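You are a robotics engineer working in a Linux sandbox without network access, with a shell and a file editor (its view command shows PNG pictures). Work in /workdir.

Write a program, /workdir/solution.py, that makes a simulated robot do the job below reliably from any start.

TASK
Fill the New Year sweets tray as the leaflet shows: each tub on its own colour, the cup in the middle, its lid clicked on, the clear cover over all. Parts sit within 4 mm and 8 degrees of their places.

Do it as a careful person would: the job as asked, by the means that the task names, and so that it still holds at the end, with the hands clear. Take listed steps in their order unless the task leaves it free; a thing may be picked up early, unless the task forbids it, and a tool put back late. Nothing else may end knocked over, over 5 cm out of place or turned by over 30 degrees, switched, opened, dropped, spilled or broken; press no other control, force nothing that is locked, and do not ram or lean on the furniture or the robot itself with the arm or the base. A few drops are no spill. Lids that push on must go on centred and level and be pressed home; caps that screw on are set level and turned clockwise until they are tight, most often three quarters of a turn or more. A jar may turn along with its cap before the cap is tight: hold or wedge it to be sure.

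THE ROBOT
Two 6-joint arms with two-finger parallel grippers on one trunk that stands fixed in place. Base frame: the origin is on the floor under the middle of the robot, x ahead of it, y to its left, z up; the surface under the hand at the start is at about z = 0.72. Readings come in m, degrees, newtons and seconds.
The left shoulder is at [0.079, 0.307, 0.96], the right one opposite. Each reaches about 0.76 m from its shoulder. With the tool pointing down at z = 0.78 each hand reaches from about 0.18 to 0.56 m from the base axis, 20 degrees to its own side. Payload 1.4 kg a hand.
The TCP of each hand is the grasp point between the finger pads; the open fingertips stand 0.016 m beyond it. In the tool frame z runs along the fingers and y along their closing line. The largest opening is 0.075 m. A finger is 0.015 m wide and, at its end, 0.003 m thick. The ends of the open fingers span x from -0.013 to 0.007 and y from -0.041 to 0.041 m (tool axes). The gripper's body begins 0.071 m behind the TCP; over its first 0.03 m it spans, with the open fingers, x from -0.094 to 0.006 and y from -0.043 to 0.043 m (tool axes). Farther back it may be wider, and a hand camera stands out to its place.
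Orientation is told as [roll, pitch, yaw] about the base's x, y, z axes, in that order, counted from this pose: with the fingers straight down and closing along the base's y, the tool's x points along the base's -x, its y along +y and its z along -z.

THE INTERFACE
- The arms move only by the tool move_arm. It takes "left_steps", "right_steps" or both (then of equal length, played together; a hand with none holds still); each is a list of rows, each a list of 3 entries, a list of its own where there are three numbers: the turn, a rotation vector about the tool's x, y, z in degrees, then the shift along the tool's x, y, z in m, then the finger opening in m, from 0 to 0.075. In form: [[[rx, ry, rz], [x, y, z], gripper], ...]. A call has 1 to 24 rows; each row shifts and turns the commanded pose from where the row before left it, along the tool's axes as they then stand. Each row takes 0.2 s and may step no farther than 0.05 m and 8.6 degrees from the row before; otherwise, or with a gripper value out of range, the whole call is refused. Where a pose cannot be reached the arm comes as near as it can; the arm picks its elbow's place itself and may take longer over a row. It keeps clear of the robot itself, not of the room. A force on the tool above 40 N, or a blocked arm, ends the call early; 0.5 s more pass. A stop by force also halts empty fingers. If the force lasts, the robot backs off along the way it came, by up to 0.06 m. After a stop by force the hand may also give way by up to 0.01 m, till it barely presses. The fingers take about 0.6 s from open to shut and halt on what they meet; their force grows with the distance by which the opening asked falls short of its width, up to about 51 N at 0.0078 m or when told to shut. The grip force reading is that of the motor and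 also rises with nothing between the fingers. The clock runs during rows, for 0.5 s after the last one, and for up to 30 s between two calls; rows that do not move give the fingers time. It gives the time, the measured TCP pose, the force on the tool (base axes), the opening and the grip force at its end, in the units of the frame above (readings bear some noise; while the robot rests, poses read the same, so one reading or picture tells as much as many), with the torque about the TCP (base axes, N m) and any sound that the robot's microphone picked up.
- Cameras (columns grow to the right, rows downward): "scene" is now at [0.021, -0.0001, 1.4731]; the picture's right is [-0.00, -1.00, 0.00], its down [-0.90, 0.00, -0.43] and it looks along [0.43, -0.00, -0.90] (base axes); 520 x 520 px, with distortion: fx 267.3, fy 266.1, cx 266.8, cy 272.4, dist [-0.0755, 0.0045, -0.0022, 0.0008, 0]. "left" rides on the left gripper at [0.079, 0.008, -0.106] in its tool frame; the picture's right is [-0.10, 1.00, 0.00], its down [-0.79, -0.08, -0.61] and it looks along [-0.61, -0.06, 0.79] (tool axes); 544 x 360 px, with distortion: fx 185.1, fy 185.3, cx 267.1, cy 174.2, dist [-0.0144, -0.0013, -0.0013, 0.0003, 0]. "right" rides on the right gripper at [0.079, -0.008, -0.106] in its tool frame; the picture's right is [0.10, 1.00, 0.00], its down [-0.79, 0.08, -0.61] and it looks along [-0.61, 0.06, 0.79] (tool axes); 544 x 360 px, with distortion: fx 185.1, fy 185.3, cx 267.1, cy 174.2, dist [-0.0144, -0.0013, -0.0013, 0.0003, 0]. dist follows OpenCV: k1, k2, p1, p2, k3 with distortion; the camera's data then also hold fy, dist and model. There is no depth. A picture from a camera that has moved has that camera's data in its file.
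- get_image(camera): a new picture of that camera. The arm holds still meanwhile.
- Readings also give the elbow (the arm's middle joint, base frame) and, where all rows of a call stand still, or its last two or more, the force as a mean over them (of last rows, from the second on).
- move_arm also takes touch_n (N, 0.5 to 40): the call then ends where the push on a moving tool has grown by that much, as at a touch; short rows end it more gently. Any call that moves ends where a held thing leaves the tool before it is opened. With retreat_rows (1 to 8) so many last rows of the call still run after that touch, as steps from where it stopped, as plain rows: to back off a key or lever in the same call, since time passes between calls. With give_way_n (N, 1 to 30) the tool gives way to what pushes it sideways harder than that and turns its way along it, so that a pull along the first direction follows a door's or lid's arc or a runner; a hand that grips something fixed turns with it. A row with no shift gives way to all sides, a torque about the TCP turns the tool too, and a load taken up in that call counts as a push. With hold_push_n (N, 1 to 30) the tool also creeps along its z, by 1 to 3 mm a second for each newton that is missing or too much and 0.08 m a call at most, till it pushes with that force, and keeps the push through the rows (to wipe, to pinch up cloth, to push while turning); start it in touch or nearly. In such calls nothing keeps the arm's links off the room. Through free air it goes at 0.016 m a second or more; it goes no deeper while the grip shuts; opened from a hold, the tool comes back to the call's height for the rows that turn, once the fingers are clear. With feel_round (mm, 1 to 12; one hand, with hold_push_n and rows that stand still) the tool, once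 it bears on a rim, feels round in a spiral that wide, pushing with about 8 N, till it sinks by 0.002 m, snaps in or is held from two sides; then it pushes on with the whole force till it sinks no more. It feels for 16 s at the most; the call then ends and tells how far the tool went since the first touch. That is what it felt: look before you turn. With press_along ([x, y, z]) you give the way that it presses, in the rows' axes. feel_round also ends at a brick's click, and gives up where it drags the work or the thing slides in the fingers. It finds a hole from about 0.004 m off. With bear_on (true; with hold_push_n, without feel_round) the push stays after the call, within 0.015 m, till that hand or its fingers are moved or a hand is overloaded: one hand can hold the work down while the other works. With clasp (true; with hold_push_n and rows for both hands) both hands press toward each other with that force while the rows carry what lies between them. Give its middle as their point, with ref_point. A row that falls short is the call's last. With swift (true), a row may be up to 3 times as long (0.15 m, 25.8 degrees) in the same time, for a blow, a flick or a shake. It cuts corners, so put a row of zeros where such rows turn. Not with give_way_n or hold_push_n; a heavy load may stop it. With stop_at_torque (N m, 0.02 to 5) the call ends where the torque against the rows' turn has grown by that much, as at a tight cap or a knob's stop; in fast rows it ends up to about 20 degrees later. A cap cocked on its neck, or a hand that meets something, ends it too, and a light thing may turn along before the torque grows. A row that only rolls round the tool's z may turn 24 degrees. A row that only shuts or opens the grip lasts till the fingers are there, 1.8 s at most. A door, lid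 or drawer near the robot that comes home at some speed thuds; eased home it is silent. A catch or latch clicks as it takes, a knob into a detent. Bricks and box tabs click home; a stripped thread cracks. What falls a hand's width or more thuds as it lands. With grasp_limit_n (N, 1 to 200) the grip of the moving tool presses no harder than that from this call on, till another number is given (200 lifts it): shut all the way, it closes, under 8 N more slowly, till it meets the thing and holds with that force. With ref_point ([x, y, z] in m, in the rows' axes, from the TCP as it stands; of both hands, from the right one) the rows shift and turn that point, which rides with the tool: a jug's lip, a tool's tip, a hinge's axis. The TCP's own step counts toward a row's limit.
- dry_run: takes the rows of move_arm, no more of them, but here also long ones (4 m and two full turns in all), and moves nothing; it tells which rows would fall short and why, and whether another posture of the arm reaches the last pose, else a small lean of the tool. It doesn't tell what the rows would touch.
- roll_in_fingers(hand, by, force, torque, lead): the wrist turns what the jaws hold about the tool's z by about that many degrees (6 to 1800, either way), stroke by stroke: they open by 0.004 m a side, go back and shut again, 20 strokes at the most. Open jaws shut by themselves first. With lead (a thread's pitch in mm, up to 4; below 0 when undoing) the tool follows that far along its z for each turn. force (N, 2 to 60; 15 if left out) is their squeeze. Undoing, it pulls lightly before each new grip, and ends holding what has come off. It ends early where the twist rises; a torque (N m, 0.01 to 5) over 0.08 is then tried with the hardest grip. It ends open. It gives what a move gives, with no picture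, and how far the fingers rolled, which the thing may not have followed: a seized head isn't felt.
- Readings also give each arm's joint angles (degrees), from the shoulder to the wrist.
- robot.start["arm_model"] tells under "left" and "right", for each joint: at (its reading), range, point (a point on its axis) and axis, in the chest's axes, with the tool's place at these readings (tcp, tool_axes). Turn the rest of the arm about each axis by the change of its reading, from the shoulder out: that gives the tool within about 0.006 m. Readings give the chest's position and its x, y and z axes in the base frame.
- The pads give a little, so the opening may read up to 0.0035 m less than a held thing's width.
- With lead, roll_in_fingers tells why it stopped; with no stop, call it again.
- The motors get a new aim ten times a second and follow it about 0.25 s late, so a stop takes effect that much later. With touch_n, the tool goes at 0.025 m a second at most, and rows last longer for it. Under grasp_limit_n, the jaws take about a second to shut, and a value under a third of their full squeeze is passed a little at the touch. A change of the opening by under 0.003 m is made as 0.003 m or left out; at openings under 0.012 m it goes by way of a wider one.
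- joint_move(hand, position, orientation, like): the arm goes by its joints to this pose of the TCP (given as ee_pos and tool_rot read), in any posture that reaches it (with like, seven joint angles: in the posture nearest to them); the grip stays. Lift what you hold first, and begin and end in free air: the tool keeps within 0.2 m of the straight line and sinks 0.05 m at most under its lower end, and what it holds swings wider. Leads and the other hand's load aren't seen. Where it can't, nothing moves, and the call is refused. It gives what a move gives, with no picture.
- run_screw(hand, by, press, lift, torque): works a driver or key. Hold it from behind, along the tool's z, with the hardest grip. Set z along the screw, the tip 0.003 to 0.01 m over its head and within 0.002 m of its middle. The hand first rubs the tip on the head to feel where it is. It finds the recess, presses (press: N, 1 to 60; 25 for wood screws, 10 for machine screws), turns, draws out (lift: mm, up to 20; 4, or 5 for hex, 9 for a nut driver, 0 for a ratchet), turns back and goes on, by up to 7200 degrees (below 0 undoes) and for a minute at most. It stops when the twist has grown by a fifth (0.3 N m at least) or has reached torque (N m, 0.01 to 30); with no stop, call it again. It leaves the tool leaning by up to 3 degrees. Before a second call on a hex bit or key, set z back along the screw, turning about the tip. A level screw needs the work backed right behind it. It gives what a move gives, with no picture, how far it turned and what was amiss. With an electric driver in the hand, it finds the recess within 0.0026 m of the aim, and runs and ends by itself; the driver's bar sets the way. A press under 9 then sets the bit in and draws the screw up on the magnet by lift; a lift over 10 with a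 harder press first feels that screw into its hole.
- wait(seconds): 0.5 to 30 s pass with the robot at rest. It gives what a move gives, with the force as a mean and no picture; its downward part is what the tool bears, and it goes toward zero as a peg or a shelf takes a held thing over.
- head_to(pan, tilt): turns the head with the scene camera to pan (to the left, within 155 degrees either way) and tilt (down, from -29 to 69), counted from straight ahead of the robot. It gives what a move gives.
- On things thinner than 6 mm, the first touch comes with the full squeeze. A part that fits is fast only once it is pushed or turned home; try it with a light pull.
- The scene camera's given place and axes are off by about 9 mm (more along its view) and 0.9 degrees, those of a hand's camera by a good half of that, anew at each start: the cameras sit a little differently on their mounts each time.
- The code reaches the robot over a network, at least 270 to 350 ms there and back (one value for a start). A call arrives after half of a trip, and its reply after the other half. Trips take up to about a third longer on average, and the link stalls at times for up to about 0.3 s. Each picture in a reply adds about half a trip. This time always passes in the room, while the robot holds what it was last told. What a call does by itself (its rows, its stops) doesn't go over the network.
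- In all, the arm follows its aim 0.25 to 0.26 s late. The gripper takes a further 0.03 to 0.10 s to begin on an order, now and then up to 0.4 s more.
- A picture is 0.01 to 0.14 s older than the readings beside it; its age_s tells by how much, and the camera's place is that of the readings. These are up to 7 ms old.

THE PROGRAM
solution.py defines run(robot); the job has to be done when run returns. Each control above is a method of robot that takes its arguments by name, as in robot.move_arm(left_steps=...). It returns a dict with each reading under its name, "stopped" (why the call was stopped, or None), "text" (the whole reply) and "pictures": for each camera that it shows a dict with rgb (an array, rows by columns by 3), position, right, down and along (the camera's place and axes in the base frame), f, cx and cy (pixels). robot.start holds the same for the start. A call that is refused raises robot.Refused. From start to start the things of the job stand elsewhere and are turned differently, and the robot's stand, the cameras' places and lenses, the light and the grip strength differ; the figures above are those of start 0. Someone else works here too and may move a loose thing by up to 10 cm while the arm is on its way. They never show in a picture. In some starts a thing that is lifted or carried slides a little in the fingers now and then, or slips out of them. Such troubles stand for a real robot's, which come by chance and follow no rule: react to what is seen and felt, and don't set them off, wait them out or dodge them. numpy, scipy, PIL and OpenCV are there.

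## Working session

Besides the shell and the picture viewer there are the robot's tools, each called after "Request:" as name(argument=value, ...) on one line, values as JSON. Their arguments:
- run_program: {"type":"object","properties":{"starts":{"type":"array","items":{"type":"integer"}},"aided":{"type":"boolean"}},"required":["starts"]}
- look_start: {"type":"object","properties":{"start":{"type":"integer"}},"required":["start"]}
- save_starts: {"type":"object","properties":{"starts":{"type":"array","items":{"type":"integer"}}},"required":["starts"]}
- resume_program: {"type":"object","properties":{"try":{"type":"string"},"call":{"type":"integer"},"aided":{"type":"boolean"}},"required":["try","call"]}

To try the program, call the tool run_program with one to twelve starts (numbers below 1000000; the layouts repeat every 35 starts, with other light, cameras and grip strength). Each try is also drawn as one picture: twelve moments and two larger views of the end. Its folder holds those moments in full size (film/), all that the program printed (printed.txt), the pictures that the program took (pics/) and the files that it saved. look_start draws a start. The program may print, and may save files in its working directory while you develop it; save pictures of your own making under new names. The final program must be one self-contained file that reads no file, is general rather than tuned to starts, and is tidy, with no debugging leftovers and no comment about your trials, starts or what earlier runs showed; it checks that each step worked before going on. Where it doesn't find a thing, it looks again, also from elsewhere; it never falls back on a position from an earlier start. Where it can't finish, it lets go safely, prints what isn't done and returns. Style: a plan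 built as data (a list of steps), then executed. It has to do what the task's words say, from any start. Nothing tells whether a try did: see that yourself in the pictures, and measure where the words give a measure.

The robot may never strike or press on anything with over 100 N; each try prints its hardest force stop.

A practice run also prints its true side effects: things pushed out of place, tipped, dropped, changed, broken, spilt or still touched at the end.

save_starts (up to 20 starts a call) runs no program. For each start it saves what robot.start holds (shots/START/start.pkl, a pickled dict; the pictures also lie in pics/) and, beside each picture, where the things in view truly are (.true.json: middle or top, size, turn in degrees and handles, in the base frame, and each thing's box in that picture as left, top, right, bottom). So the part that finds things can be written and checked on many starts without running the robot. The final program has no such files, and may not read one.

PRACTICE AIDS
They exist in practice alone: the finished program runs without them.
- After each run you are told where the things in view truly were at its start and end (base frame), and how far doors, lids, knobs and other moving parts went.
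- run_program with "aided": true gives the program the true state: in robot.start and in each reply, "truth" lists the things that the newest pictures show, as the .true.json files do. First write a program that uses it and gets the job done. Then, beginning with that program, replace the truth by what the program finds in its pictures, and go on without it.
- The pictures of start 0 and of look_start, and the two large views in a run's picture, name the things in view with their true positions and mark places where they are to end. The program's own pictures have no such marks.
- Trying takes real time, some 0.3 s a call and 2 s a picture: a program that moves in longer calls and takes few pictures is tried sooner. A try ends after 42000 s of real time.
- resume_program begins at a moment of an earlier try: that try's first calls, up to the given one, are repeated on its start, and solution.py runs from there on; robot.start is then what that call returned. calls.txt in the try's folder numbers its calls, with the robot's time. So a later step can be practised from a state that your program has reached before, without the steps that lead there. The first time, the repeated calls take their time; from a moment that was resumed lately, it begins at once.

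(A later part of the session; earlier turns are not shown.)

```bash
cd /workdir && python build.py dev && wc -l solution.py && cat build.py && cat src/a_geometry.py src/b_vision.py
```

```text
1664 lines
1663 solution.py
import glob,sys
s=''.join(open(f).read() for f in sorted(glob.glob('/workdir/src/*.py')))
if 'dev' in sys.argv: s+=open('/workdir/devtail.py').read()
open('/workdir/solution.py','w').write(s); compile(s,'solution.py','exec'); print(len(s.split('\n')),'lines')
"""Fill the New Year sweets tray: six tubs, the cup, its lid and the clear cover.

The head camera finds the things roughly. Each arm then calibrates itself on the tray and on its
own fingers, and its hand camera measures each thing before it is gripped, while it is held and
after it is set down. Poses are 4 x 4 matrices in the base frame; units are m, degrees and N.
"""
from collections import Counter, defaultdict
from contextlib import suppress
from dataclasses import dataclass, replace
from functools import cache, cached_property
from itertools import product

import cv2
import numpy as np
from scipy import ndimage
from scipy.optimize import least_squares, linear_sum_assignment
from scipy.spatial import ConvexHull
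from scipy.spatial.transform import Rotation


class Trouble(Exception):
    """A step did not go as planned; the executor looks again and tries anew."""


# ---------------------------------------------------------------- poses

inverse, norm = np.linalg.inv, np.linalg.norm
UP = np.array([0.0, 0.0, 1.0])


def shift(x=0.0, y=0.0, z=0.0):
    """Pure translations; the arguments broadcast."""
    xyz = np.stack(np.broadcast_arrays(x, y, z), -1)
    pose = np.tile(np.eye(4), xyz.shape[:-1] + (1, 1))
    pose[..., :3, 3] = xyz
    return pose


def turn(axis, degrees):
    """Pure rotations about x, y or z."""
    angle = np.radians(degrees)
    i, j = {"x": (1, 2), "y": (2, 0), "z": (0, 1)}[axis]
    pose = np.tile(np.eye(4), np.shape(angle) + (1, 1))
    pose[..., i, i] = pose[..., j, j] = np.cos(angle)
    pose[..., j, i], pose[..., i, j] = np.sin(angle), -np.sin(angle)
    return pose


def standing(x, y, z, yaw=0.0):
    return shift(x, y, z) @ turn("z", yaw)


def nudged(pose, change):
    """The pose shifted by change[:3] and turned about its origin by the rotation vector change[3:]."""
    new = pose.copy()
    new[:3, :3] = Rotation.from_rotvec(change[3:], degrees=True).as_matrix() @ pose[:3, :3]
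    new[:3, 3] += change[:3]
    return new


def difference(new, old):
    """The change for which nudged(old, change) is new."""
    spin = Rotation.from_matrix(new[..., :3, :3] @ old[:3, :3].T).as_rotvec(degrees=True)
    return np.concatenate([new[..., :3, 3] - old[:3, 3], spin], -1)


def angle_between(one, other):
    trace = (one[..., :3, :3] * other[..., :3, :3]).sum((-1, -2))
    return np.degrees(np.arccos(np.clip((trace - 1) / 2, -1, 1)))


def is_near(one, other, distance, angle):
    return norm(one[:3, 3] - other[:3, 3]) < distance and angle_between(one, other) < angle


def carried(pose, points):
    return points @ np.swapaxes(pose[..., :3, :3], -1, -2) + pose[..., None, :3, 3]


def upright(pose, z):
    return standing(*pose[:2, 3], z, yaw_of(pose))


def yaw_of(pose):
    return np.degrees(np.arctan2(pose[..., 1, 0], pose[..., 0, 0]))


def tilt_of(pose):
    return np.degrees(np.arccos(np.clip(pose[..., 2, 2], -1, 1)))


def wrapped(degrees, period=360):
    return (degrees + period / 2) % period - period / 2


def heading(degrees):
    angle = np.radians(degrees)
    return np.stack([np.cos(angle), np.sin(angle), np.zeros_like(angle)], -1)


def unit(vectors):
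    return vectors / np.maximum(norm(vectors, axis=-1, keepdims=True), 1e-12)


def span(low, high, step):
    return np.arange(low, high + step / 2, step)


def lattice(*axes):
    """All combinations of the given values, one a row."""
    return np.array(list(product(*axes)), float)


# ---------------------------------------------------------------- the things

TABLE = 0.72
TRAY_FLOOR, TRAY_TOP, SEAT_DISTANCE, LID_SEAT = 0.0067, 0.019, 0.0602, 0.040
SPOTS = 0.0602 * heading(30.0 + 60 * np.arange(6)) + 0.0064 * UP


@dataclass
class Edge:
    """Points on a line that a picture shows as a step (inner side higher) or a ridge in a channel."""
    channel: str
    points: np.ndarray
    outward: np.ndarray
    ridge: float = 0.0
    along: np.ndarray = None

    def __post_init__(self):
        if self.along is None:
            self.along = np.cross(UP, self.outward)

    def edges(self, eye):
        return [self]


@dataclass
class Wall:
    """A wall on a foot line; its profile lists (growth, height). A tall one has corners for its flanks."""
    foot: Edge
    profile: list
    corners: np.ndarray = None

    def edges(self, eye):
        """Its silhouette as seen from eye, which is given in the thing's frame."""
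        foot, steps, eye = self.foot, np.array(self.profile), eye[..., None, :]
        sight = eye - foot.points - UP * steps[:, 1].mean()
        slope = -(sight * foot.outward).sum(-1) / np.maximum(sight[..., 2], 0.005)
        grow, z = np.moveaxis(steps[np.argmax(steps[:, 0] + slope[..., None] * steps[:, 1], -1)], -1, 0)
        yield Edge(foot.channel, foot.points + grow[..., None] * foot.outward + z[..., None] * UP, foot.outward)
        if self.corners is not None:
            bearing = (unit((self.corners - eye) * [1, 1, 0]) * np.cross(eye, UP)).sum(-1)
            ends = self.corners[np.stack([bearing.argmin(-1), bearing.argmax(-1)], -1).repeat(6, -1)]
            heights = np.tile(np.linspace(steps[0, 1] + 0.003, steps[-1, 1] - 0.003, 6), 2)
            yield Edge("any", ends + heights[:, None] * UP, unit(ends), along=UP + 0 * ends)


@dataclass(eq=False)
class Shape:
    """A thing's form in its own frame, whose origin is the middle of its foot.

    Features are edges and walls. Solids are convex, given by their corners; of a clear thing, the
    first one is the clear part. Face points lie on its coloured top and halo points just beside it.
    It is gripped across its width with that force, the fingertips at the height hold.
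    A picture that shows it reaches the least merit and the least agreement.
    """
    features: list
    solids: list
    face: np.ndarray = None
    halo: np.ndarray = None
    width: float = 0.0
    hold: float = 0.0
    force: float = 12.0
    least_merit: float = 0.33
    least_agreement: float = 0.55
    is_round: bool = True
    is_clear: bool = False

    @cached_property
    def planes(self):
        return [planes_around(corners) for corners in self.solids]

    @cached_property
    def corners(self):
        return np.vstack(self.solids)

    @property
    def height(self):
        return self.corners[:, 2].max()

    @property
    def radius(self):
        return norm(self.corners[:, :2], axis=1).max()

    def edges(self, eye):
        return [edge for feature in self.features for edge in feature.edges(eye)]


@dataclass
class Assembly:
    """Shapes at fixed poses, seen as one body."""
    parts: list

    def edges(self, eye):
        eye = eye.reshape(-1, 3).mean(0)
        for shape, pose in self.parts:
            others = solids_of([part for part in self.parts if part[1] is not pose])
            for edge in shape.edges(carried(inverse(pose), eye[None])[0]):
                points, axes = carried(pose, edge.points), pose[:3, :3].T
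                seen = unhidden(eye, points, others)
                yield Edge(edge.channel, points[seen], edge.outward[seen] @ axes, edge.ridge, edge.along[seen] @ axes)


def planes_around(corners):
    return np.unique(ConvexHull(corners).equations.round(6), axis=0)


def solids_of(parts):
    """The planes of all opaque solids of these (shape, pose) pairs."""
    return [planes @ inverse(pose) for shape, pose in parts for planes in shape.planes[shape.is_clear:]]


def unhidden(eye, points, solids):
    """Which points have none of the solids between them and the eye."""
    seen = np.ones(points.shape[:-1], bool)
    for planes in solids:
        start = planes[:, :3] @ eye + planes[:, 3] - 0.001
        rate = (points - eye) @ planes[:, :3].T
        cross = -start / np.where(np.abs(rate) < 1e-9, 1e-9, rate)
        enter, leave = np.where(rate < 0, cross, 0).max(-1), np.where(rate >= 0, cross, 1).min(-1)
        seen &= enter >= np.minimum(leave, 1)
    return seen


def circle(channel, radius, z=0.0, count=40, middle=0.0, ridge=0.0):
    outward = heading(np.arange(count) * 360 / count)
    return Edge(channel, middle + radius * outward + z * UP, outward, ridge)


def ring(radius, z=0.0, count=40):
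    return circle("", radius, z, count).points


def straight(channel, start, end, count, ridge=0.0, outward=None):
    along = np.tile(unit(end - start), (count, 1))
    points = start + np.linspace(0.1, 0.9, count)[:, None] * (end - start)
    return Edge(channel, points, np.cross(along, UP) if outward is None else 0 * along + outward, ridge, along)


def joined(edges):
    parts = [np.concatenate([getattr(edge, name) for edge in edges]) for name in ("points", "outward", "along")]
    return Edge(edges[0].channel, parts[0], parts[1], edges[0].ridge, parts[2])


def facing_in(edge):
    return replace(edge, outward=-edge.outward)


def prism(points, low, high):
    return np.vstack([points + low * UP, points + high * UP])


def disc(radius, z):
    return np.vstack([ring(share * radius, z, 8) for share in (0.4, 1)])


def wedge_corners(inset, z=0.0):
    """The corners of a tub, first along its curved side; x points from the flat side to that one."""
    radius, flat, gap = 0.0874 - inset, 0.0335 + inset, 0.0026 + inset
    half_angle = 30 - np.degrees(np.arcsin(gap / radius))
    half_flat = (flat / 2 - gap) / np.cos(np.radians(30))
    arc = radius * heading(np.linspace(-half_angle, half_angle, 9))
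    return np.vstack([arc, [flat, half_flat, 0], [flat, -half_flat, 0]]) + [-(0.0874 + 0.0335) / 2, 0, z]


def wedge(channel, inset, z=0.0, ridge=0.0):
    corners = wedge_corners(inset, z)
    return joined([straight(channel, start, end, count, ridge)
                   for start, end, count in zip(corners, np.roll(corners, -1, 0), [2] * 8 + [10, 7, 10])])


def tray_lines():
    corners = heading(np.arange(7) * 60.0)
    top = 0.018 * UP
    ribs = [straight("gold", top + 0.0352 * a, top + end, count, ridge=0.003)
            for a, b in zip(corners, corners[1:]) for end, count in ((0.0352 * b, 6), (0.089 * a, 9))]
    return [joined(ribs), joined([circle("green", 0.0164, count=12, middle=spot) for spot in SPOTS])]


TRAY = Shape([Wall(circle("red", 0.0998, count=72), [(0, 0.005), (0, 0.0058), (-0.009, 0.0182)]), *tray_lines()],
             [prism(ring(0.0995), 0, TRAY_FLOOR), prism(ring(0.0925), 0, TRAY_TOP)],
             ring(0.094, 0.009), ring(0.11, 0.012))
TUB = Shape([Wall(wedge("green", 0), [(-0.002, 0), (0, 0.0028), (0.0004, 0.0342)], wedge_corners(0)),
             wedge("white", 0.0008, 0.034, ridge=0.002), facing_in(wedge("white", 0.0018, 0.034))],
            [prism(wedge_corners(0), 0, 0.034)], np.vstack([wedge_corners(0.009, 0.034), disc(0.01, 0.034)]),
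            wedge("", -0.01, 0.034).points, width=0.054, hold=0.019, is_round=False)
CUP = Shape([Wall(circle("green", 0.028), [(0, 0.0035), (0, 0.04), (-0.0025, 0.0466)], ring(0.028)),
             circle("white", 0.0246, 0.0463, ridge=0.002)],
            [prism(ring(0.028, count=24), 0, 0.046)], disc(0.017, 0.046), ring(0.029, 0.046), width=0.056, hold=0.033)
LID = Shape([Wall(circle("gold", 0.0284), [(-0.0005, 0.0005), (0, 0.0088), (-0.0015, 0.0103)])],
            [prism(ring(0.0285, count=24), 0, 0.011)], disc(0.023, 0.011), ring(0.036, 0.011),
            width=0.057, hold=0.002, least_merit=0.6)
COVER = Shape([Wall(circle("gold", 0.012, count=24), [(0, 0.0575), (0, 0.0767), (-0.001, 0.0775)]),
               Wall(facing_in(circle("red", 0.0935)), [(0, 0), (0, 0.009)]),
               Wall(circle("any", 0.095), [(0, 0), (0, 0.054)])],
              [prism(ring(0.097), 0, 0.057), prism(ring(0.013, count=24), 0.057, 0.078)],
              disc(0.007, 0.075), ring(0.022, 0.075),
              width=0.026, hold=0.062, force=25.0, least_merit=0.5, least_agreement=0.42, is_clear=True)

# Each thing's shape and the tint of its face against the mat: logs of red/green, blue/green and brightness.
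THINGS = {
    "tray": (TRAY, (1.10, -0.10, -0.70)),
    "green tub": (TUB, (-0.17, -0.46, -0.08)),
    "pink tub": (TUB, (0.19, 0.02, 0.52)),
    "orange tub": (TUB, (0.39, -0.43, 0.08)),
    "white tub": (TUB, (0.04, -0.08, 0.48)),
    "brown tub": (TUB, (0.26, -0.15, -0.16)),
    "yellow tub": (TUB, (0.11, -0.55, 0.31)),
    "cup": (CUP, (1.06, -0.08, -0.50)),
    "lid": (LID, (0.23, -0.93, -0.15)),
    "cover": (COVER, (0.26, -0.92, -0.19)),
}
SHAPES = {name: shape for name, (shape, _) in THINGS.items()}
TUBS = [name for name, shape in SHAPES.items() if shape is TUB]


# ---------------------------------------------------------------- seeing

CELL = 0.004
CELL_X, CELL_Y = span(0.16, 0.88, CELL), span(-0.68, 0.68, CELL)
CELLS = lattice(CELL_X, CELL_Y, [TABLE]).reshape(len(CELL_X), len(CELL_Y), 3)

# How far a fit may move a thing that stands level, may lie anyhow, or is held.
UPRIGHT = (0.005, 0.005, 0.001, 0.4, 0.4, 5)
ANYHOW = (0.005, 0.005, 0.005, 4, 4, 5)
HELD = (0.0007, 0.002, 0.001, 1.5, 1, 1.5)


def cell_index(points):
    index = np.round((points[..., :2] - CELLS[0, 0, :2]) / CELL).astype(int)
    return tuple(np.moveaxis(np.clip(index, 0, np.array(CELLS.shape[:2]) - 1), -1, 0))


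class View:
    """A picture, the pose of its camera, and the channels in which edges are sought."""

    def __init__(self, picture):
        self.picture = picture
        self.pose = shift(*picture["position"])
        axes = np.array([picture["right"], picture["down"], picture["along"]]).T
        self.pose[:3, :3] = Rotation.from_matrix(axes).as_matrix()
        self.rgb = cv2.GaussianBlur(picture["rgb"].astype(np.float32), (0, 0), 0.6)
        level = cv2.GaussianBlur(self.rgb.max(-1), (0, 0), 10) + 25
        red, green, blue = self.colours = np.moveaxis(self.rgb, -1, 0) / level
        self.channels = {"white": 1.2 * np.minimum(green, blue), "green": 1.5 * green, "dark": -green,
                         "red": 1.5 * (red - green), "gold": 2 * (green - blue)}
        du, dv = (cv2.Sobel(np.log(self.rgb + 25), -1, *order) / 8 for order in ((1, 0), (0, 1)))
        self.gradients = [part.sum(-1) for part in (du * du - dv * dv, 2 * du * dv, du * du + dv * dv)]
        self.blockers = []

    @property
    def eye(self):
        return self.pose[:3, 3]

    def pixels(self, points):
        local = (points - self.eye) @ self.pose[:3, :3]
        depth = np.maximum(local[..., 2], 1e-3)
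        x, y = np.clip(local[..., 0] / depth, -2, 2), np.clip(local[..., 1] / depth, -2, 2)
        lens = self.picture
        k1, k2, p1, p2, k3 = lens["dist"]
        rr = x * x + y * y
        radial = 1 + rr * (k1 + rr * (k2 + rr * k3))
        u = x * radial + 2 * p1 * x * y + p2 * (rr + 2 * x * x)
        v = y * radial + 2 * p2 * x * y + p1 * (rr + 2 * y * y)
        return np.stack([lens["f"] * u + lens["cx"], lens["fy"] * v + lens["cy"]], -1)

    def shows(self, points, blockers=()):
        """Which points lie in the picture with nothing in front of them."""
        pixels = self.pixels(points)
        inside = ((pixels > 4) & (pixels < np.array(self.rgb.shape[1::-1]) - 5)).all(-1)
        return inside & unhidden(self.eye, points, [*self.blockers, *blockers])

    def raw_tints(self, points):
        pixels = self.pixels(points)
        red, green, blue = (np.log(sample(self.rgb[..., k], pixels) + 12) for k in range(3))
        return np.stack([red - green, blue - green, (red + green + blue) / 3], -1)

    @cached_property
    def mat(self):
        """For each cell of the table: whether it shows the bare mat, and the mat's tint round it."""
        tints, shown = cv2.GaussianBlur(self.raw_tints(CELLS), (0, 0), 1), self.shows(CELLS)
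        greys = tints[shown & (np.abs(CELLS - [0.4, 0, TABLE]) < [0.18, 0.4, 1]).all(-1)][::5]
        greys = greys[(np.abs(greys[:, :2]) < 0.3).all(1) & (greys[:, 2] > 4.2)]
        if len(greys) < 20:
            raise Trouble("the mat is not in view")
        alike = norm((greys[:, None] - greys[::10]) / [0.03, 0.03, 0.15], axis=-1) < 1
        local = usual = greys[alike[:, alike.sum(0).argmax()]].mean(0)
        for darker, brighter in ((0.5, 0.2), (0.4, 0.17)):
            off = tints - local
            grey = (norm(off[..., :2], axis=-1) < 0.08) & (off[..., 2] > -darker) & (off[..., 2] < brighter)
            patches, _ = ndimage.label(ndimage.binary_opening(grey & shown))
            bare = (patches > 0) & (np.bincount(patches.ravel())[patches] * CELL ** 2 > 0.004)
            share = cv2.GaussianBlur(bare * 1.0, (0, 0), 0.05 / CELL)[..., None]
            local = usual + cv2.GaussianBlur(bare[..., None] * (tints - usual), (0, 0), 0.05 / CELL) / (share + 0.01)
        return bare, local

    def tints(self, points):
        return self.raw_tints(points) - self.mat[1][cell_index(points)]

    def traced(self, edge, poses):
        """An edge's points in the base frame, their pixels and the outward normals there."""
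        points = carried(poses, edge.points)
        axes = np.swapaxes(poses[..., :3, :3], -1, -2)
        pixels = self.pixels(points)
        normal = unit(self.pixels(points + 1e-4 * edge.along @ axes) - pixels)[..., ::-1] * [1, -1]
        side = ((self.pixels(points + 1e-4 * edge.outward @ axes) - pixels) * normal).sum(-1)
        return points, pixels, normal * np.sign(side)[..., None]

    def contrast(self, edge, pixels, normal, points, slack=0.0):
        """How strongly the picture shows that kind of edge at these pixels."""
        reach = normal * (1.0 + slack)
        if edge.channel == "any":
            return norm([sample(part, pixels - reach) - sample(part, pixels + reach) for part in self.colours], axis=0)
        channel = self.channels[edge.channel]
        if not edge.ridge:
            return sample(channel, pixels - reach) - sample(channel, pixels + reach)
        width = edge.ridge * self.picture["f"] / norm(points - self.eye, axis=-1)
        reach = normal * (np.maximum(0.8 * width, 1.8) + slack)[..., None]
        sides = sample(channel, pixels - reach), sample(channel, pixels + reach)
        return 1.5 * (sample(channel, pixels) - 0.3 * np.maximum(*sides) - 0.35 * (sides[0] + sides[1]))


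def sample(image, pixels):
    return ndimage.map_coordinates(image, [pixels[..., 1], pixels[..., 0]], order=1, mode="nearest")


def scores(view, shape, poses, blockers=(), slack=0.0, least_seen=0.3):
    """For each pose, how well the picture shows the shape's edges there: about 0 to 1.

    Half of it is for the kind of edge, half for its direction; slack widens both, in pixels.
    It falls off where less than the share least_seen of the edges is in sight.
    """
    straight_on, aslant, strength = (cv2.GaussianBlur(part, (0, 0), 0.7 + 0.5 * slack) for part in view.gradients)
    results = []
    for batch in np.array_split(poses, len(poses) // 1000 + 1):
        total, count, most = 0.0, 0.0, 0
        for edge in shape.edges(carried(inverse(batch), view.eye[None])[:, 0]):
            points, pixels, normal = view.traced(edge, batch)
            seen, (u, v) = view.shows(points, blockers), np.moveaxis(normal, -1, 0)
            kind = np.tanh(view.contrast(edge, pixels, normal, points, slack) / 0.2)
            direction = sample(straight_on, pixels) * (u * u - v * v) + sample(aslant, pixels) * 2 * u * v
            total = total + ((kind + direction / (sample(strength, pixels) + 0.002)) / 2 * seen).sum(-1)
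            count, most = count + seen.sum(-1), most + seen.shape[-1]
        results.append(total / np.maximum(count, least_seen * most))
    return np.concatenate(results)


def search(view, shape, pose, reach, step, yaws=(0,), heights=(0,), blockers=()):
    """The best of the poses within reach of this one, turned by those yaws and raised by those heights."""
    dx, dy, dz, yaw = lattice(span(-reach, reach, step), span(-reach, reach, step), heights, yaws).T
    poses = shift(dx, dy, dz) @ pose @ turn("z", yaw)
    slack = 0.4 * step * view.picture["f"] / norm(pose[:3, 3] - view.eye)
    return poses[np.argmax(scores(view, shape, poses, blockers, slack))]


def edge_hits(view, shape, pose, reach, blockers):
    """Per visible model point: its place on the thing, and the nearest edge's pixel, normal and weight."""
    offsets = span(-reach, reach, 0.25)
    hits = []
    for edge in shape.edges(carried(inverse(pose), view.eye[None])[0]):
        points, pixels, normal = view.traced(edge, pose)
        track = pixels[:, None] + offsets[:, None] * normal[:, None]
        response = view.contrast(edge, track, normal[:, None], points[:, None])
        peak = np.zeros(response.shape, bool)
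        peak[:, 1:-1] = (response[:, 1:-1] >= response[:, :-2]) & (response[:, 1:-1] > response[:, 2:])
        merit = np.where(peak, np.clip(response, 0, 0.6), 0) * np.exp(-0.5 * (offsets / (0.7 * reach)) ** 2)
        rows, best = np.arange(len(points)), merit.argmax(1)
        weight = np.where(peak[rows, best], np.clip((response[rows, best] - 0.04) / 0.1, 0, 1), 0)
        seen = view.shows(points, blockers)
        hits.append([edge.points[seen], track[rows, best][seen], normal[seen], weight[seen]])
    return [np.concatenate(column) for column in zip(*hits)]


def fit(view, shape, pose, spread, blockers=(), reaches=(5, 3, 2, 2)):
    """Move the shape onto its edges; spread says how far it may stray along and about its own axes.

    Returns the pose and the share of the visible edges that agree with it.
    """
    spread, change, first = np.array(spread), np.zeros(6), pose
    for reach in reaches:
        points, targets, normal, weight = edge_hits(view, shape, pose, reach, blockers)
        if weight.sum() < 8:
            return pose, 0.0

        def misses(trial):
            return ((view.pixels(carried(first @ nudged(shift(), trial * spread), points)) - targets) * normal).sum(-1)

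        for _ in range(4):
            miss = misses(change)
            slope = np.stack([(misses(change + 1e-3 * axis) - miss) / 1e-3 for axis in np.eye(6)], 1)
            trust = weight / (1 + (miss / (0.3 * reach)) ** 2) / 0.8 ** 2
            change = change - np.linalg.solve(slope.T * trust @ slope + np.eye(6), slope.T @ (trust * miss) + change)
        pose = first @ nudged(shift(), change * spread)
    return pose, float(((np.abs(misses(change)) < 1.0) * weight).sum() / max(len(weight), 25))


def tint_errors(name, tints):
    """How far tints lie from the thing's own, which bright light may pale; 1 is the limit."""
    shape, own = THINGS[name]
    limits = {TUB: (0.12, 0.13, 0.3), CUP: (0.4, 0.2, 0.6), TRAY: (0.6, 0.3, 1.2)}.get(shape, (0.3, 0.55, 1.8))
    tints, own = tints / limits, np.divide(own, limits)
    return norm(tints - np.clip(tints @ own / (own @ own), 0.8, 1.05)[..., None] * own, axis=-1)


def stencil(shape, yaw):
    """A filter over the cells: the mean just outside the shape's face less the mean inside it."""
    size = int(shape.radius / CELL) + 7
    kernel = np.zeros((2 * size + 1, 2 * size + 1))
    for points, sign in ((shape.halo, 1), (shape.face, -1)):
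        index = np.round(carried(turn("z", yaw), points)[:, :2] / CELL).astype(int) + size
        np.add.at(kernel, tuple(index.T), sign / len(points))
    return kernel


def merit(view, name, pose, blockers=()):
    """How well the picture shows the thing at this pose, by its edges and its colour."""
    shape = SHAPES[name]
    tints = view.tints(carried(pose, shape.face))
    error = max(tint_errors(name, np.median(tints, 0)) - 0.6, 0) + (shape is LID) * 2 * tints[:, 2].std()
    return scores(view, shape, pose[None], blockers, least_seen=0.55)[0] - 0.5 * error


def shake(view, shape, pose, blockers):
    """Seek the pose of a thing that may lie askew: shake the best poses so far about their tops, less and less."""
    random, top = np.random.default_rng(0), shift(z=shape.face[:, 2].mean())
    poses = pose[None] @ top
    sight = unit(poses[0, :3, 3] - view.eye)
    for scale in (1, 0.7, 0.45, 0.25):
        poses, steps = poses[random.integers(len(poses), size=700)], scale * random.normal(size=(700, 7))
        poses[:, :3, 3] += 0.004 * steps[:, :3] + 0.012 * steps[:, 3:4] * sight
        poses[:, :3, :3] @= Rotation.from_rotvec(steps[:, 4:] * [11, 11, 7], degrees=True).as_matrix()
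        feet = poses @ inverse(top)
        sunk = np.maximum(TABLE - 0.002 - carried(feet, shape.corners)[..., 2].min(-1), 0)
        poses = poses[np.argsort(30 * sunk - scores(view, shape, feet, blockers, 3 * scale, least_seen=0.9))[:20]]
    return poses[0] @ inverse(top)


def discover(view, name, blockers=(), handicaps=0.0, heights=None):
    """Seek a thing in the whole view: level on the mat, or lying anyhow at about one of these heights.

    The handicaps of the cells count against it. Returns its likeliest pose, or None.
    """
    shape, places = SHAPES[name], CELLS + np.reshape(heights or [0], (-1, 1, 1, 1)) * UP
    raised, handicaps = places + UP * shape.face[:, 2].mean(), np.broadcast_to(handicaps, CELLS.shape[:2])
    yaws = {TUB: span(0, 350, 10), TRAY: span(-30, 25, 5)}.get(shape, [0.0])
    contrasts = np.array([np.max([cv2.filter2D(errors, -1, stencil(shape, yaw)) for yaw in yaws], 0)
                          for errors in np.minimum(tint_errors(name, view.tints(raised)), 1.6)]) * view.shows(raised)
    if not heights:
        contrasts *= np.minimum(cv2.GaussianBlur(view.mat[0] * 1.0, (0, 0), (shape.radius + 0.01) / CELL) / 0.3, 1)
    contrasts -= handicaps
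    best, found = shape.least_merit + (0.2 if heights else 0.12), None
    for _ in range(10):
        peak = np.unravel_index(contrasts.argmax(), contrasts.shape)
        contrast = contrasts[peak]
        if contrast < 0.15 or best > shape.least_merit + 0.5:
            break
        contrasts[peak[0]][norm(CELLS - CELLS[peak[1:]], axis=-1) < 0.035] = 0
        pose = search(view, shape, shift(*places[peak]), 0.0175, 0.0035, yaws, blockers=blockers)
        if heights:
            pose = shake(view, shape, pose, blockers)
        pose, _ = fit(view, shape, pose, ANYHOW if heights else UPRIGHT, blockers, reaches=(3, 2, 2))
        worth = merit(view, name, pose, blockers) + 0.3 * min(contrast, 0.6) - handicaps[peak[1:]]
        if worth > best:
            best, found = worth, pose
    return found
```

```bash
cd /workdir && cat src/c_kinematics.py src/d_arm.py
```

```text
# ---------------------------------------------------------------- the robot's build

SIDE = {"left": 1, "right": -1}
DOWN = turn("y", 180)
UPPER_ARM, FOREARM, ELBOW_OFFSET, WRIST_LINK = 0.264, 0.2523, 13.77, 0.074
WRIST_TO_TCP = shift(0.045, 0, 0.166)
PLATFORM_FRONT, PLATFORM_TOP, SHOULDER_RADIUS = 0.168, 0.858, 0.065
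FULL_OPENING = 0.075
HOVER = 0.04  # the height from which a hand looks at a thing before it comes down


def shoulder(hand):
    return np.array([0.06, 0.3 * SIDE[hand], 0.96])


def body_gaps(points):
    """For each set of points, its least distance from the robot's platform and shoulders."""
    return np.minimum(np.maximum(points[..., 0] - PLATFORM_FRONT, points[..., 2] - PLATFORM_TOP),
                      norm((np.abs(points) - shoulder("left"))[..., :2], axis=-1) - SHOULDER_RADIUS).min(-1)


def tool_pose(hand, joints):
    """Forward kinematics; joints are swing, shoulder, elbow, wrist pitch, wrist cant and roll."""
    swing, lift, bend, pitch, cant, roll = np.moveaxis(joints, -1, 0)
    return (shift(*shoulder(hand)) @ turn("z", swing) @ shift(0.02) @ turn("y", lift) @ shift(z=UPPER_ARM)
            @ turn("y", bend - ELBOW_OFFSET) @ shift(z=FOREARM) @ turn("y", pitch + ELBOW_OFFSET)
            @ shift(z=WRIST_LINK) @ turn("x", cant) @ turn("z", roll) @ WRIST_TO_TCP)


def joint_angles(hand, pose):
    """Inverse kinematics, and the distance that upper arm and forearm have to span."""
    wrist = (pose @ inverse(WRIST_TO_TCP))[..., :3, 3] - shoulder(hand)
    swing = np.degrees(np.arctan2(wrist[..., 1], wrist[..., 0]))
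    local = turn("z", -swing) @ pose
    pitch = np.arctan2(local[..., 0, 2], local[..., 2, 2]) % (2 * np.pi)
    out = np.hypot(wrist[..., 0], wrist[..., 1]) - 0.02 - WRIST_LINK * np.sin(pitch)
    up = wrist[..., 2] - WRIST_LINK * np.cos(pitch)
    stretch = np.hypot(out, up)
    bend = np.arccos(np.clip((stretch ** 2 - UPPER_ARM ** 2 - FOREARM ** 2) / (2 * UPPER_ARM * FOREARM), -1, 1))
    lift = np.arctan2(out, up) - np.arctan2(FOREARM * np.sin(bend), UPPER_ARM + FOREARM * np.cos(bend))
    local = turn("y", -np.degrees(pitch)) @ local
    cant = np.arctan2(-local[..., 1, 2], local[..., 2, 2])
    roll = np.arctan2(-local[..., 0, 1], local[..., 0, 0])
    joints = np.degrees(np.stack([np.radians(swing), lift, bend, pitch - lift - bend, cant, roll], -1))
    return joints + [0, 0, ELBOW_OFFSET, -ELBOW_OFFSET, 0, 0], stretch


def strain(hand, poses):
    """The cost of coming near the arm's limits; infinite beyond them."""
    joints, stretch = joint_angles(hand, poses)
    loads = [(stretch, 0.485, 0.511), (-stretch, -0.22, -0.16), (np.abs(joints[..., 3]), 72, 85),
             (np.abs(joints[..., 4]), 40, 70), (np.abs(joints[..., 5]), 98, 112),
             (-SIDE[hand] * poses[..., 1, 3], 0.12, 0.22)]
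    excess = np.array([np.maximum(value - easy, 0) / (limit - easy) for value, easy, limit in loads])
    return np.where(excess.max(0) > 1, np.inf, 4 * (excess ** 2).sum(0))


# A finger's cross-sections (z, back x, thickness), and its outline as the hand camera sees it.
FINGER_FRONT = 0.007
FINGER_SECTIONS = 0.001 * np.array([(18, -7.5, 3), (8, -15, 4.5), (0, -22, 6), (-8, -27, 8), (-15, -31, 10),
                                    (-30, -40, 17), (-50, -48, 25)])
FINGER_OUTLINE = 0.001 * np.array([(6.5, 25, -50), (6.5, 16.8, -30), (6.5, 9.9, -15), (6.5, 6, 0), (6.5, 3.1, 18),
                                   (4.5, 1.1, 19), (-7.5, 1.1, 18), (-23.3, 1.1, -2), (-35.9, 1.1, -25)])
PALM = lattice(np.linspace(-0.094, 0.006, 5), np.linspace(-0.043, 0.043, 4), [-0.071, -0.11, -0.16])
FINGER_ROOTS = lattice([-0.094, -0.047], np.linspace(-0.065, 0.065, 4), [-0.05, -0.11])
WRIST_MOTOR = lattice([-0.09, 0.04], [-0.03, 0.03], [-0.03, 0.03])
CAMERA = np.array([(x, y, z) for y in (-0.028, 0, 0.028)
                   for x, z in ((0.096, -0.093), (0.11, -0.111), (0.062, -0.118), (0.076, -0.137))])


@cache
def gripper(millimetres):
    """The hand at this opening, in the tool frame."""
    half = np.array([0, millimetres / 2000, 0])
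    finger = half + [(x, y, z) for z, back, thickness in FINGER_SECTIONS
                     for x in np.linspace(back, FINGER_FRONT, 4) for y in (0, thickness)]
    lines = []
    for mirror in ([1, 1, 1], [1, -1, 1]):
        chain = (half + FINGER_OUTLINE) * mirror
        sides = np.array([[0, 1, 0]] * 4 + [[0, 0, 1]] + [[0, -1, 0]] * 3) * mirror
        lines += [straight("dark", a, b, 2 if side[2] else 5, outward=side)
                  for a, b, side in zip(chain, chain[1:], sides)]
    return Shape([joined(lines)], [finger, finger * [1, -1, 1], PALM])


def hand_points(opening):
    return np.vstack([gripper(round(1000 * opening)).corners, FINGER_ROOTS, CAMERA])


def arm_points(hand, tools, points):
    """These points of the tool frame and the corners of the wrist's motor, at each of the tool poses."""
    cant, roll = np.moveaxis(joint_angles(hand, tools)[0][..., 4:], -1, 0)
    wrists = tools @ inverse(WRIST_TO_TCP) @ turn("z", -roll) @ turn("x", -cant)
    return np.concatenate([carried(tools, points), carried(wrists, WRIST_MOTOR)], -2)


def fingers_at(lean, depth):
    """The tool leaning about its closing line, which lies along x, with its lowest point at z = 0.

    The part of the pads within that depth of the lowest point is centred on the z axis.
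    """
    tool = turn("z", 90) @ turn("y", -lean) @ DOWN
    heights, backs, _ = FINGER_SECTIONS[::-1].T
    pad = lattice(span(-0.04, FINGER_FRONT, 0.001), [0], span(-0.02, heights[-1], 0.001))
    pad = carried(tool, pad[pad[:, 0] >= np.interp(pad[:, 2], heights, backs)])
    lowest = pad[:, 2].min()
    return shift(0, -pad[pad[:, 2] < lowest + depth, 1].mean(), -lowest) @ tool


# ---------------------------------------------------------------- an arm

class Arm:
    """One arm. Its poses are the true ones of the TCP, as far as the calibration knows them."""

    def __init__(self, robot, hand):
        self.robot, self.hand, self.reply = robot, hand, robot.start
        self.told_mount = inverse(self.reading) @ View(robot.get_image(camera=hand)["pictures"][hand]).pose
        self.home = standing(0.17, 0.47 * SIDE[hand], 0.93, 50 * SIDE[hand]) @ DOWN
        self.errors = np.zeros(12)  # six joint offsets, then the change of the camera's mount
        self.sightings, self.fingertips = [], None
        self.refusals = []  # poses that the robot has said it would not reach
        self.order = FULL_OPENING
        self.has_heard_snap = False

    @property
    def reading(self):
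        roll, pitch, yaw = self.reply[f"{self.hand}_tool_rot"]
        return standing(*self.reply[f"{self.hand}_ee_pos"], yaw) @ turn("y", pitch) @ turn("x", roll) @ DOWN

    @property
    def pose(self):
        return self.offset(self.reading, self.errors[:6])

    @property
    def opening(self):
        return self.reply[f"{self.hand}_opening"]

    @property
    def mount(self):
        return nudged(self.told_mount, self.errors[6:])

    def offset(self, pose, angles):
        """Where the tool would be with these angles added to the joints."""
        joints = joint_angles(self.hand, pose)[0]
        return tool_pose(self.hand, joints + angles) @ inverse(tool_pose(self.hand, joints)) @ pose

    def send(self, rows, **options):
        """Play the rows. Returns whether none of them has fallen short."""
        for first in range(0, len(rows), 24):
            self.reply = self.robot.move_arm(**{f"{self.hand}_steps": rows[first:first + 24]}, **options)
            self.has_heard_snap |= "snap" in str(self.reply.get("heard"))
            if self.reply["stopped"]:
                raise Trouble(self.reply["stopped"])
            if any("out of reach" in key for key in self.reply):
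                return False
        return True

    def rows(self, poses, stride, degrees=8):
        """Rows through the poses. They are reckoned from where the hand has got to, which makes up for its lag."""
        stations = [self.reading]
        for pose in poses:
            last = stations[-1]
            change = difference(self.offset(pose, -self.errors[:6]), last)
            count = int(max(norm(change[:3]) / stride, norm(change[3:]) / degrees)) + 1
            stations += [nudged(last, change * (k + 1) / count) for k in range(count)]
        steps = difference(inverse(stations[:-1]) @ stations[1:], shift())
        return [[step[3:].tolist(), step[:3].tolist(), self.order] for step in steps]

    def can_follow(self, poses):
        rows = self.rows(poses[np.linspace(0, len(poses) - 1, 20).round().astype(int)], 1, 180)
        return not any("fall short" in key for key in self.robot.dry_run(**{f"{self.hand}_steps": rows}))

    def refuses(self, pose):
        """Whether the hand is known not to get down to the pose; from close by, a dry run tells."""
        if is_near(self.pose, pose, 0.07, 40) and not self.can_follow(shift(z=[HOVER, 0]) @ pose):
            self.refusals.append(pose)
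        return any(is_near(pose, refused, 0.012, 2) for refused in self.refusals)

    def follow(self, poses, stride=0.03):
        return self.send(self.rows(poses, stride))

    def settle(self, pose, tolerance=0.003, passes=4):
        """Go to the pose and correct until the hand is there. Returns how far off it stays."""
        for _ in range(passes):
            miss = difference(pose, self.pose)
            if norm(miss[:2]) < tolerance and abs(miss[2]) < 2 * tolerance and norm(miss[3:]) < 0.5 + 400 * tolerance:
                break
            self.follow([pose])
        return norm(pose[:3, 3] - self.pose[:3, 3])

    def sink(self, pose, push=0.014):
        """Go down to the pose, but yield once the command is push beyond a halted hand. Returns the height left.

        The steps are short and never turn back, since friction in the joints would throw the hand aside.
        """
        surplus = -0.008
        for _ in range(40):
            before, change = self.pose, 0.6 * difference(pose, self.pose)
            left = before[2, 3] - pose[2, 3]
            if left < 0.0012 or surplus > push:
                break
            step = min(np.clip(left / 5, 0.004, 0.008), left + 0.0005)
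            change[2] = -step
            self.follow([nudged(before, change)])
            shortfall = step - (before[2, 3] - self.pose[2, 3])
            surplus = surplus + shortfall if shortfall > 0.4 * step else 0.0
        return self.pose[2, 3] - pose[2, 3]

    def rise(self, height):
        """Go straight up, as far as the arm reaches."""
        poses = shift(z=np.linspace(0, height, 8)) @ self.pose
        reachable = poses[joint_angles(self.hand, poses)[1] < 0.513]
        if len(reachable):
            self.settle(reachable[-1])

    def grip(self, opening, force=200):
        if min(opening, FULL_OPENING) != self.order:
            self.order = min(opening, FULL_OPENING)
            self.send([[[0, 0, 0], [0, 0, 0], self.order]] * 2, grasp_limit_n=force)

    def holds(self, shape):
        return 0.85 * shape.width < self.opening < shape.width + 0.01

    def wait(self):
        self.reply = self.robot.wait(seconds=1.5)

    def look(self):
        view = View(self.robot.get_image(camera=self.hand)["pictures"][self.hand])
        view.reading = view.pose @ inverse(self.told_mount)
        view.tool = self.offset(view.reading, self.errors[:6])
        view.pose = view.tool @ self.mount
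        view.blockers = solids_of([(gripper(round(1000 * self.opening) + 3), view.tool)])
        return view

    def find_fingers(self, views):
        """Measure the fingertips in the camera's frame; they alone stay dark in all the pictures."""
        view = View(dict(views[0].picture, rgb=np.max([view.picture["rgb"] for view in views], 0)))
        view.pose, fingers = self.mount, gripper(round(1000 * FULL_OPENING))
        pose = search(view, fingers, shift(), 0.009, 0.0015, heights=span(-0.009, 0.009, 0.003))
        pose, agreement = fit(view, fingers, pose, [0.004] * 3 + [0.3] * 3)
        if agreement < 0.6:
            raise Trouble(f"the {self.hand} camera does not show the fingers clearly")
        self.fingertips = (inverse(view.pose) @ pose)[:3, 3]

    def misfit(self, errors, tray):
        """How badly these errors explain the sightings, in standard deviations."""
        mount, misses = nudged(self.told_mount, errors[6:]), []
        if self.sightings:
            joints, seen = map(np.array, zip(*self.sightings))
            found = tool_pose(self.hand, joints + errors[:6]) @ mount @ seen
            misses += list(difference(found, tray) / ([0.0006] * 3 + [0.25] * 3))
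        if self.fingertips is not None:
            misses.append(carried(mount, self.fingertips[None])[0] / 0.0005)
        return np.concatenate([[], *misses])


def solve_errors(arms, tray):
    """Fit the arms' errors and the tray's pose to the sightings. Returns that pose and the worst misfit."""
    spread = np.array(([1.5] * 6 + [0.005] * 3 + [0.6] * 3) * len(arms) + [0.02, 0.02, 2.0])

    def unpack(values):
        *errors, (x, y, yaw) = np.split(values * spread, 12 * np.arange(1, len(arms) + 1))
        return errors, nudged(tray, np.array([x, y, 0, 0, 0, yaw]))

    def misfits(values):
        errors, pose = unpack(values)
        return np.concatenate([arm.misfit(own, pose) for arm, own in zip(arms, errors)] + [values])

    result = least_squares(misfits, np.zeros(len(spread)), ftol=1e-3)
    errors, pose = unpack(result.x)
    for arm, own in zip(arms, errors):
        arm.errors = own
    return pose, np.abs(result.fun).max()
```

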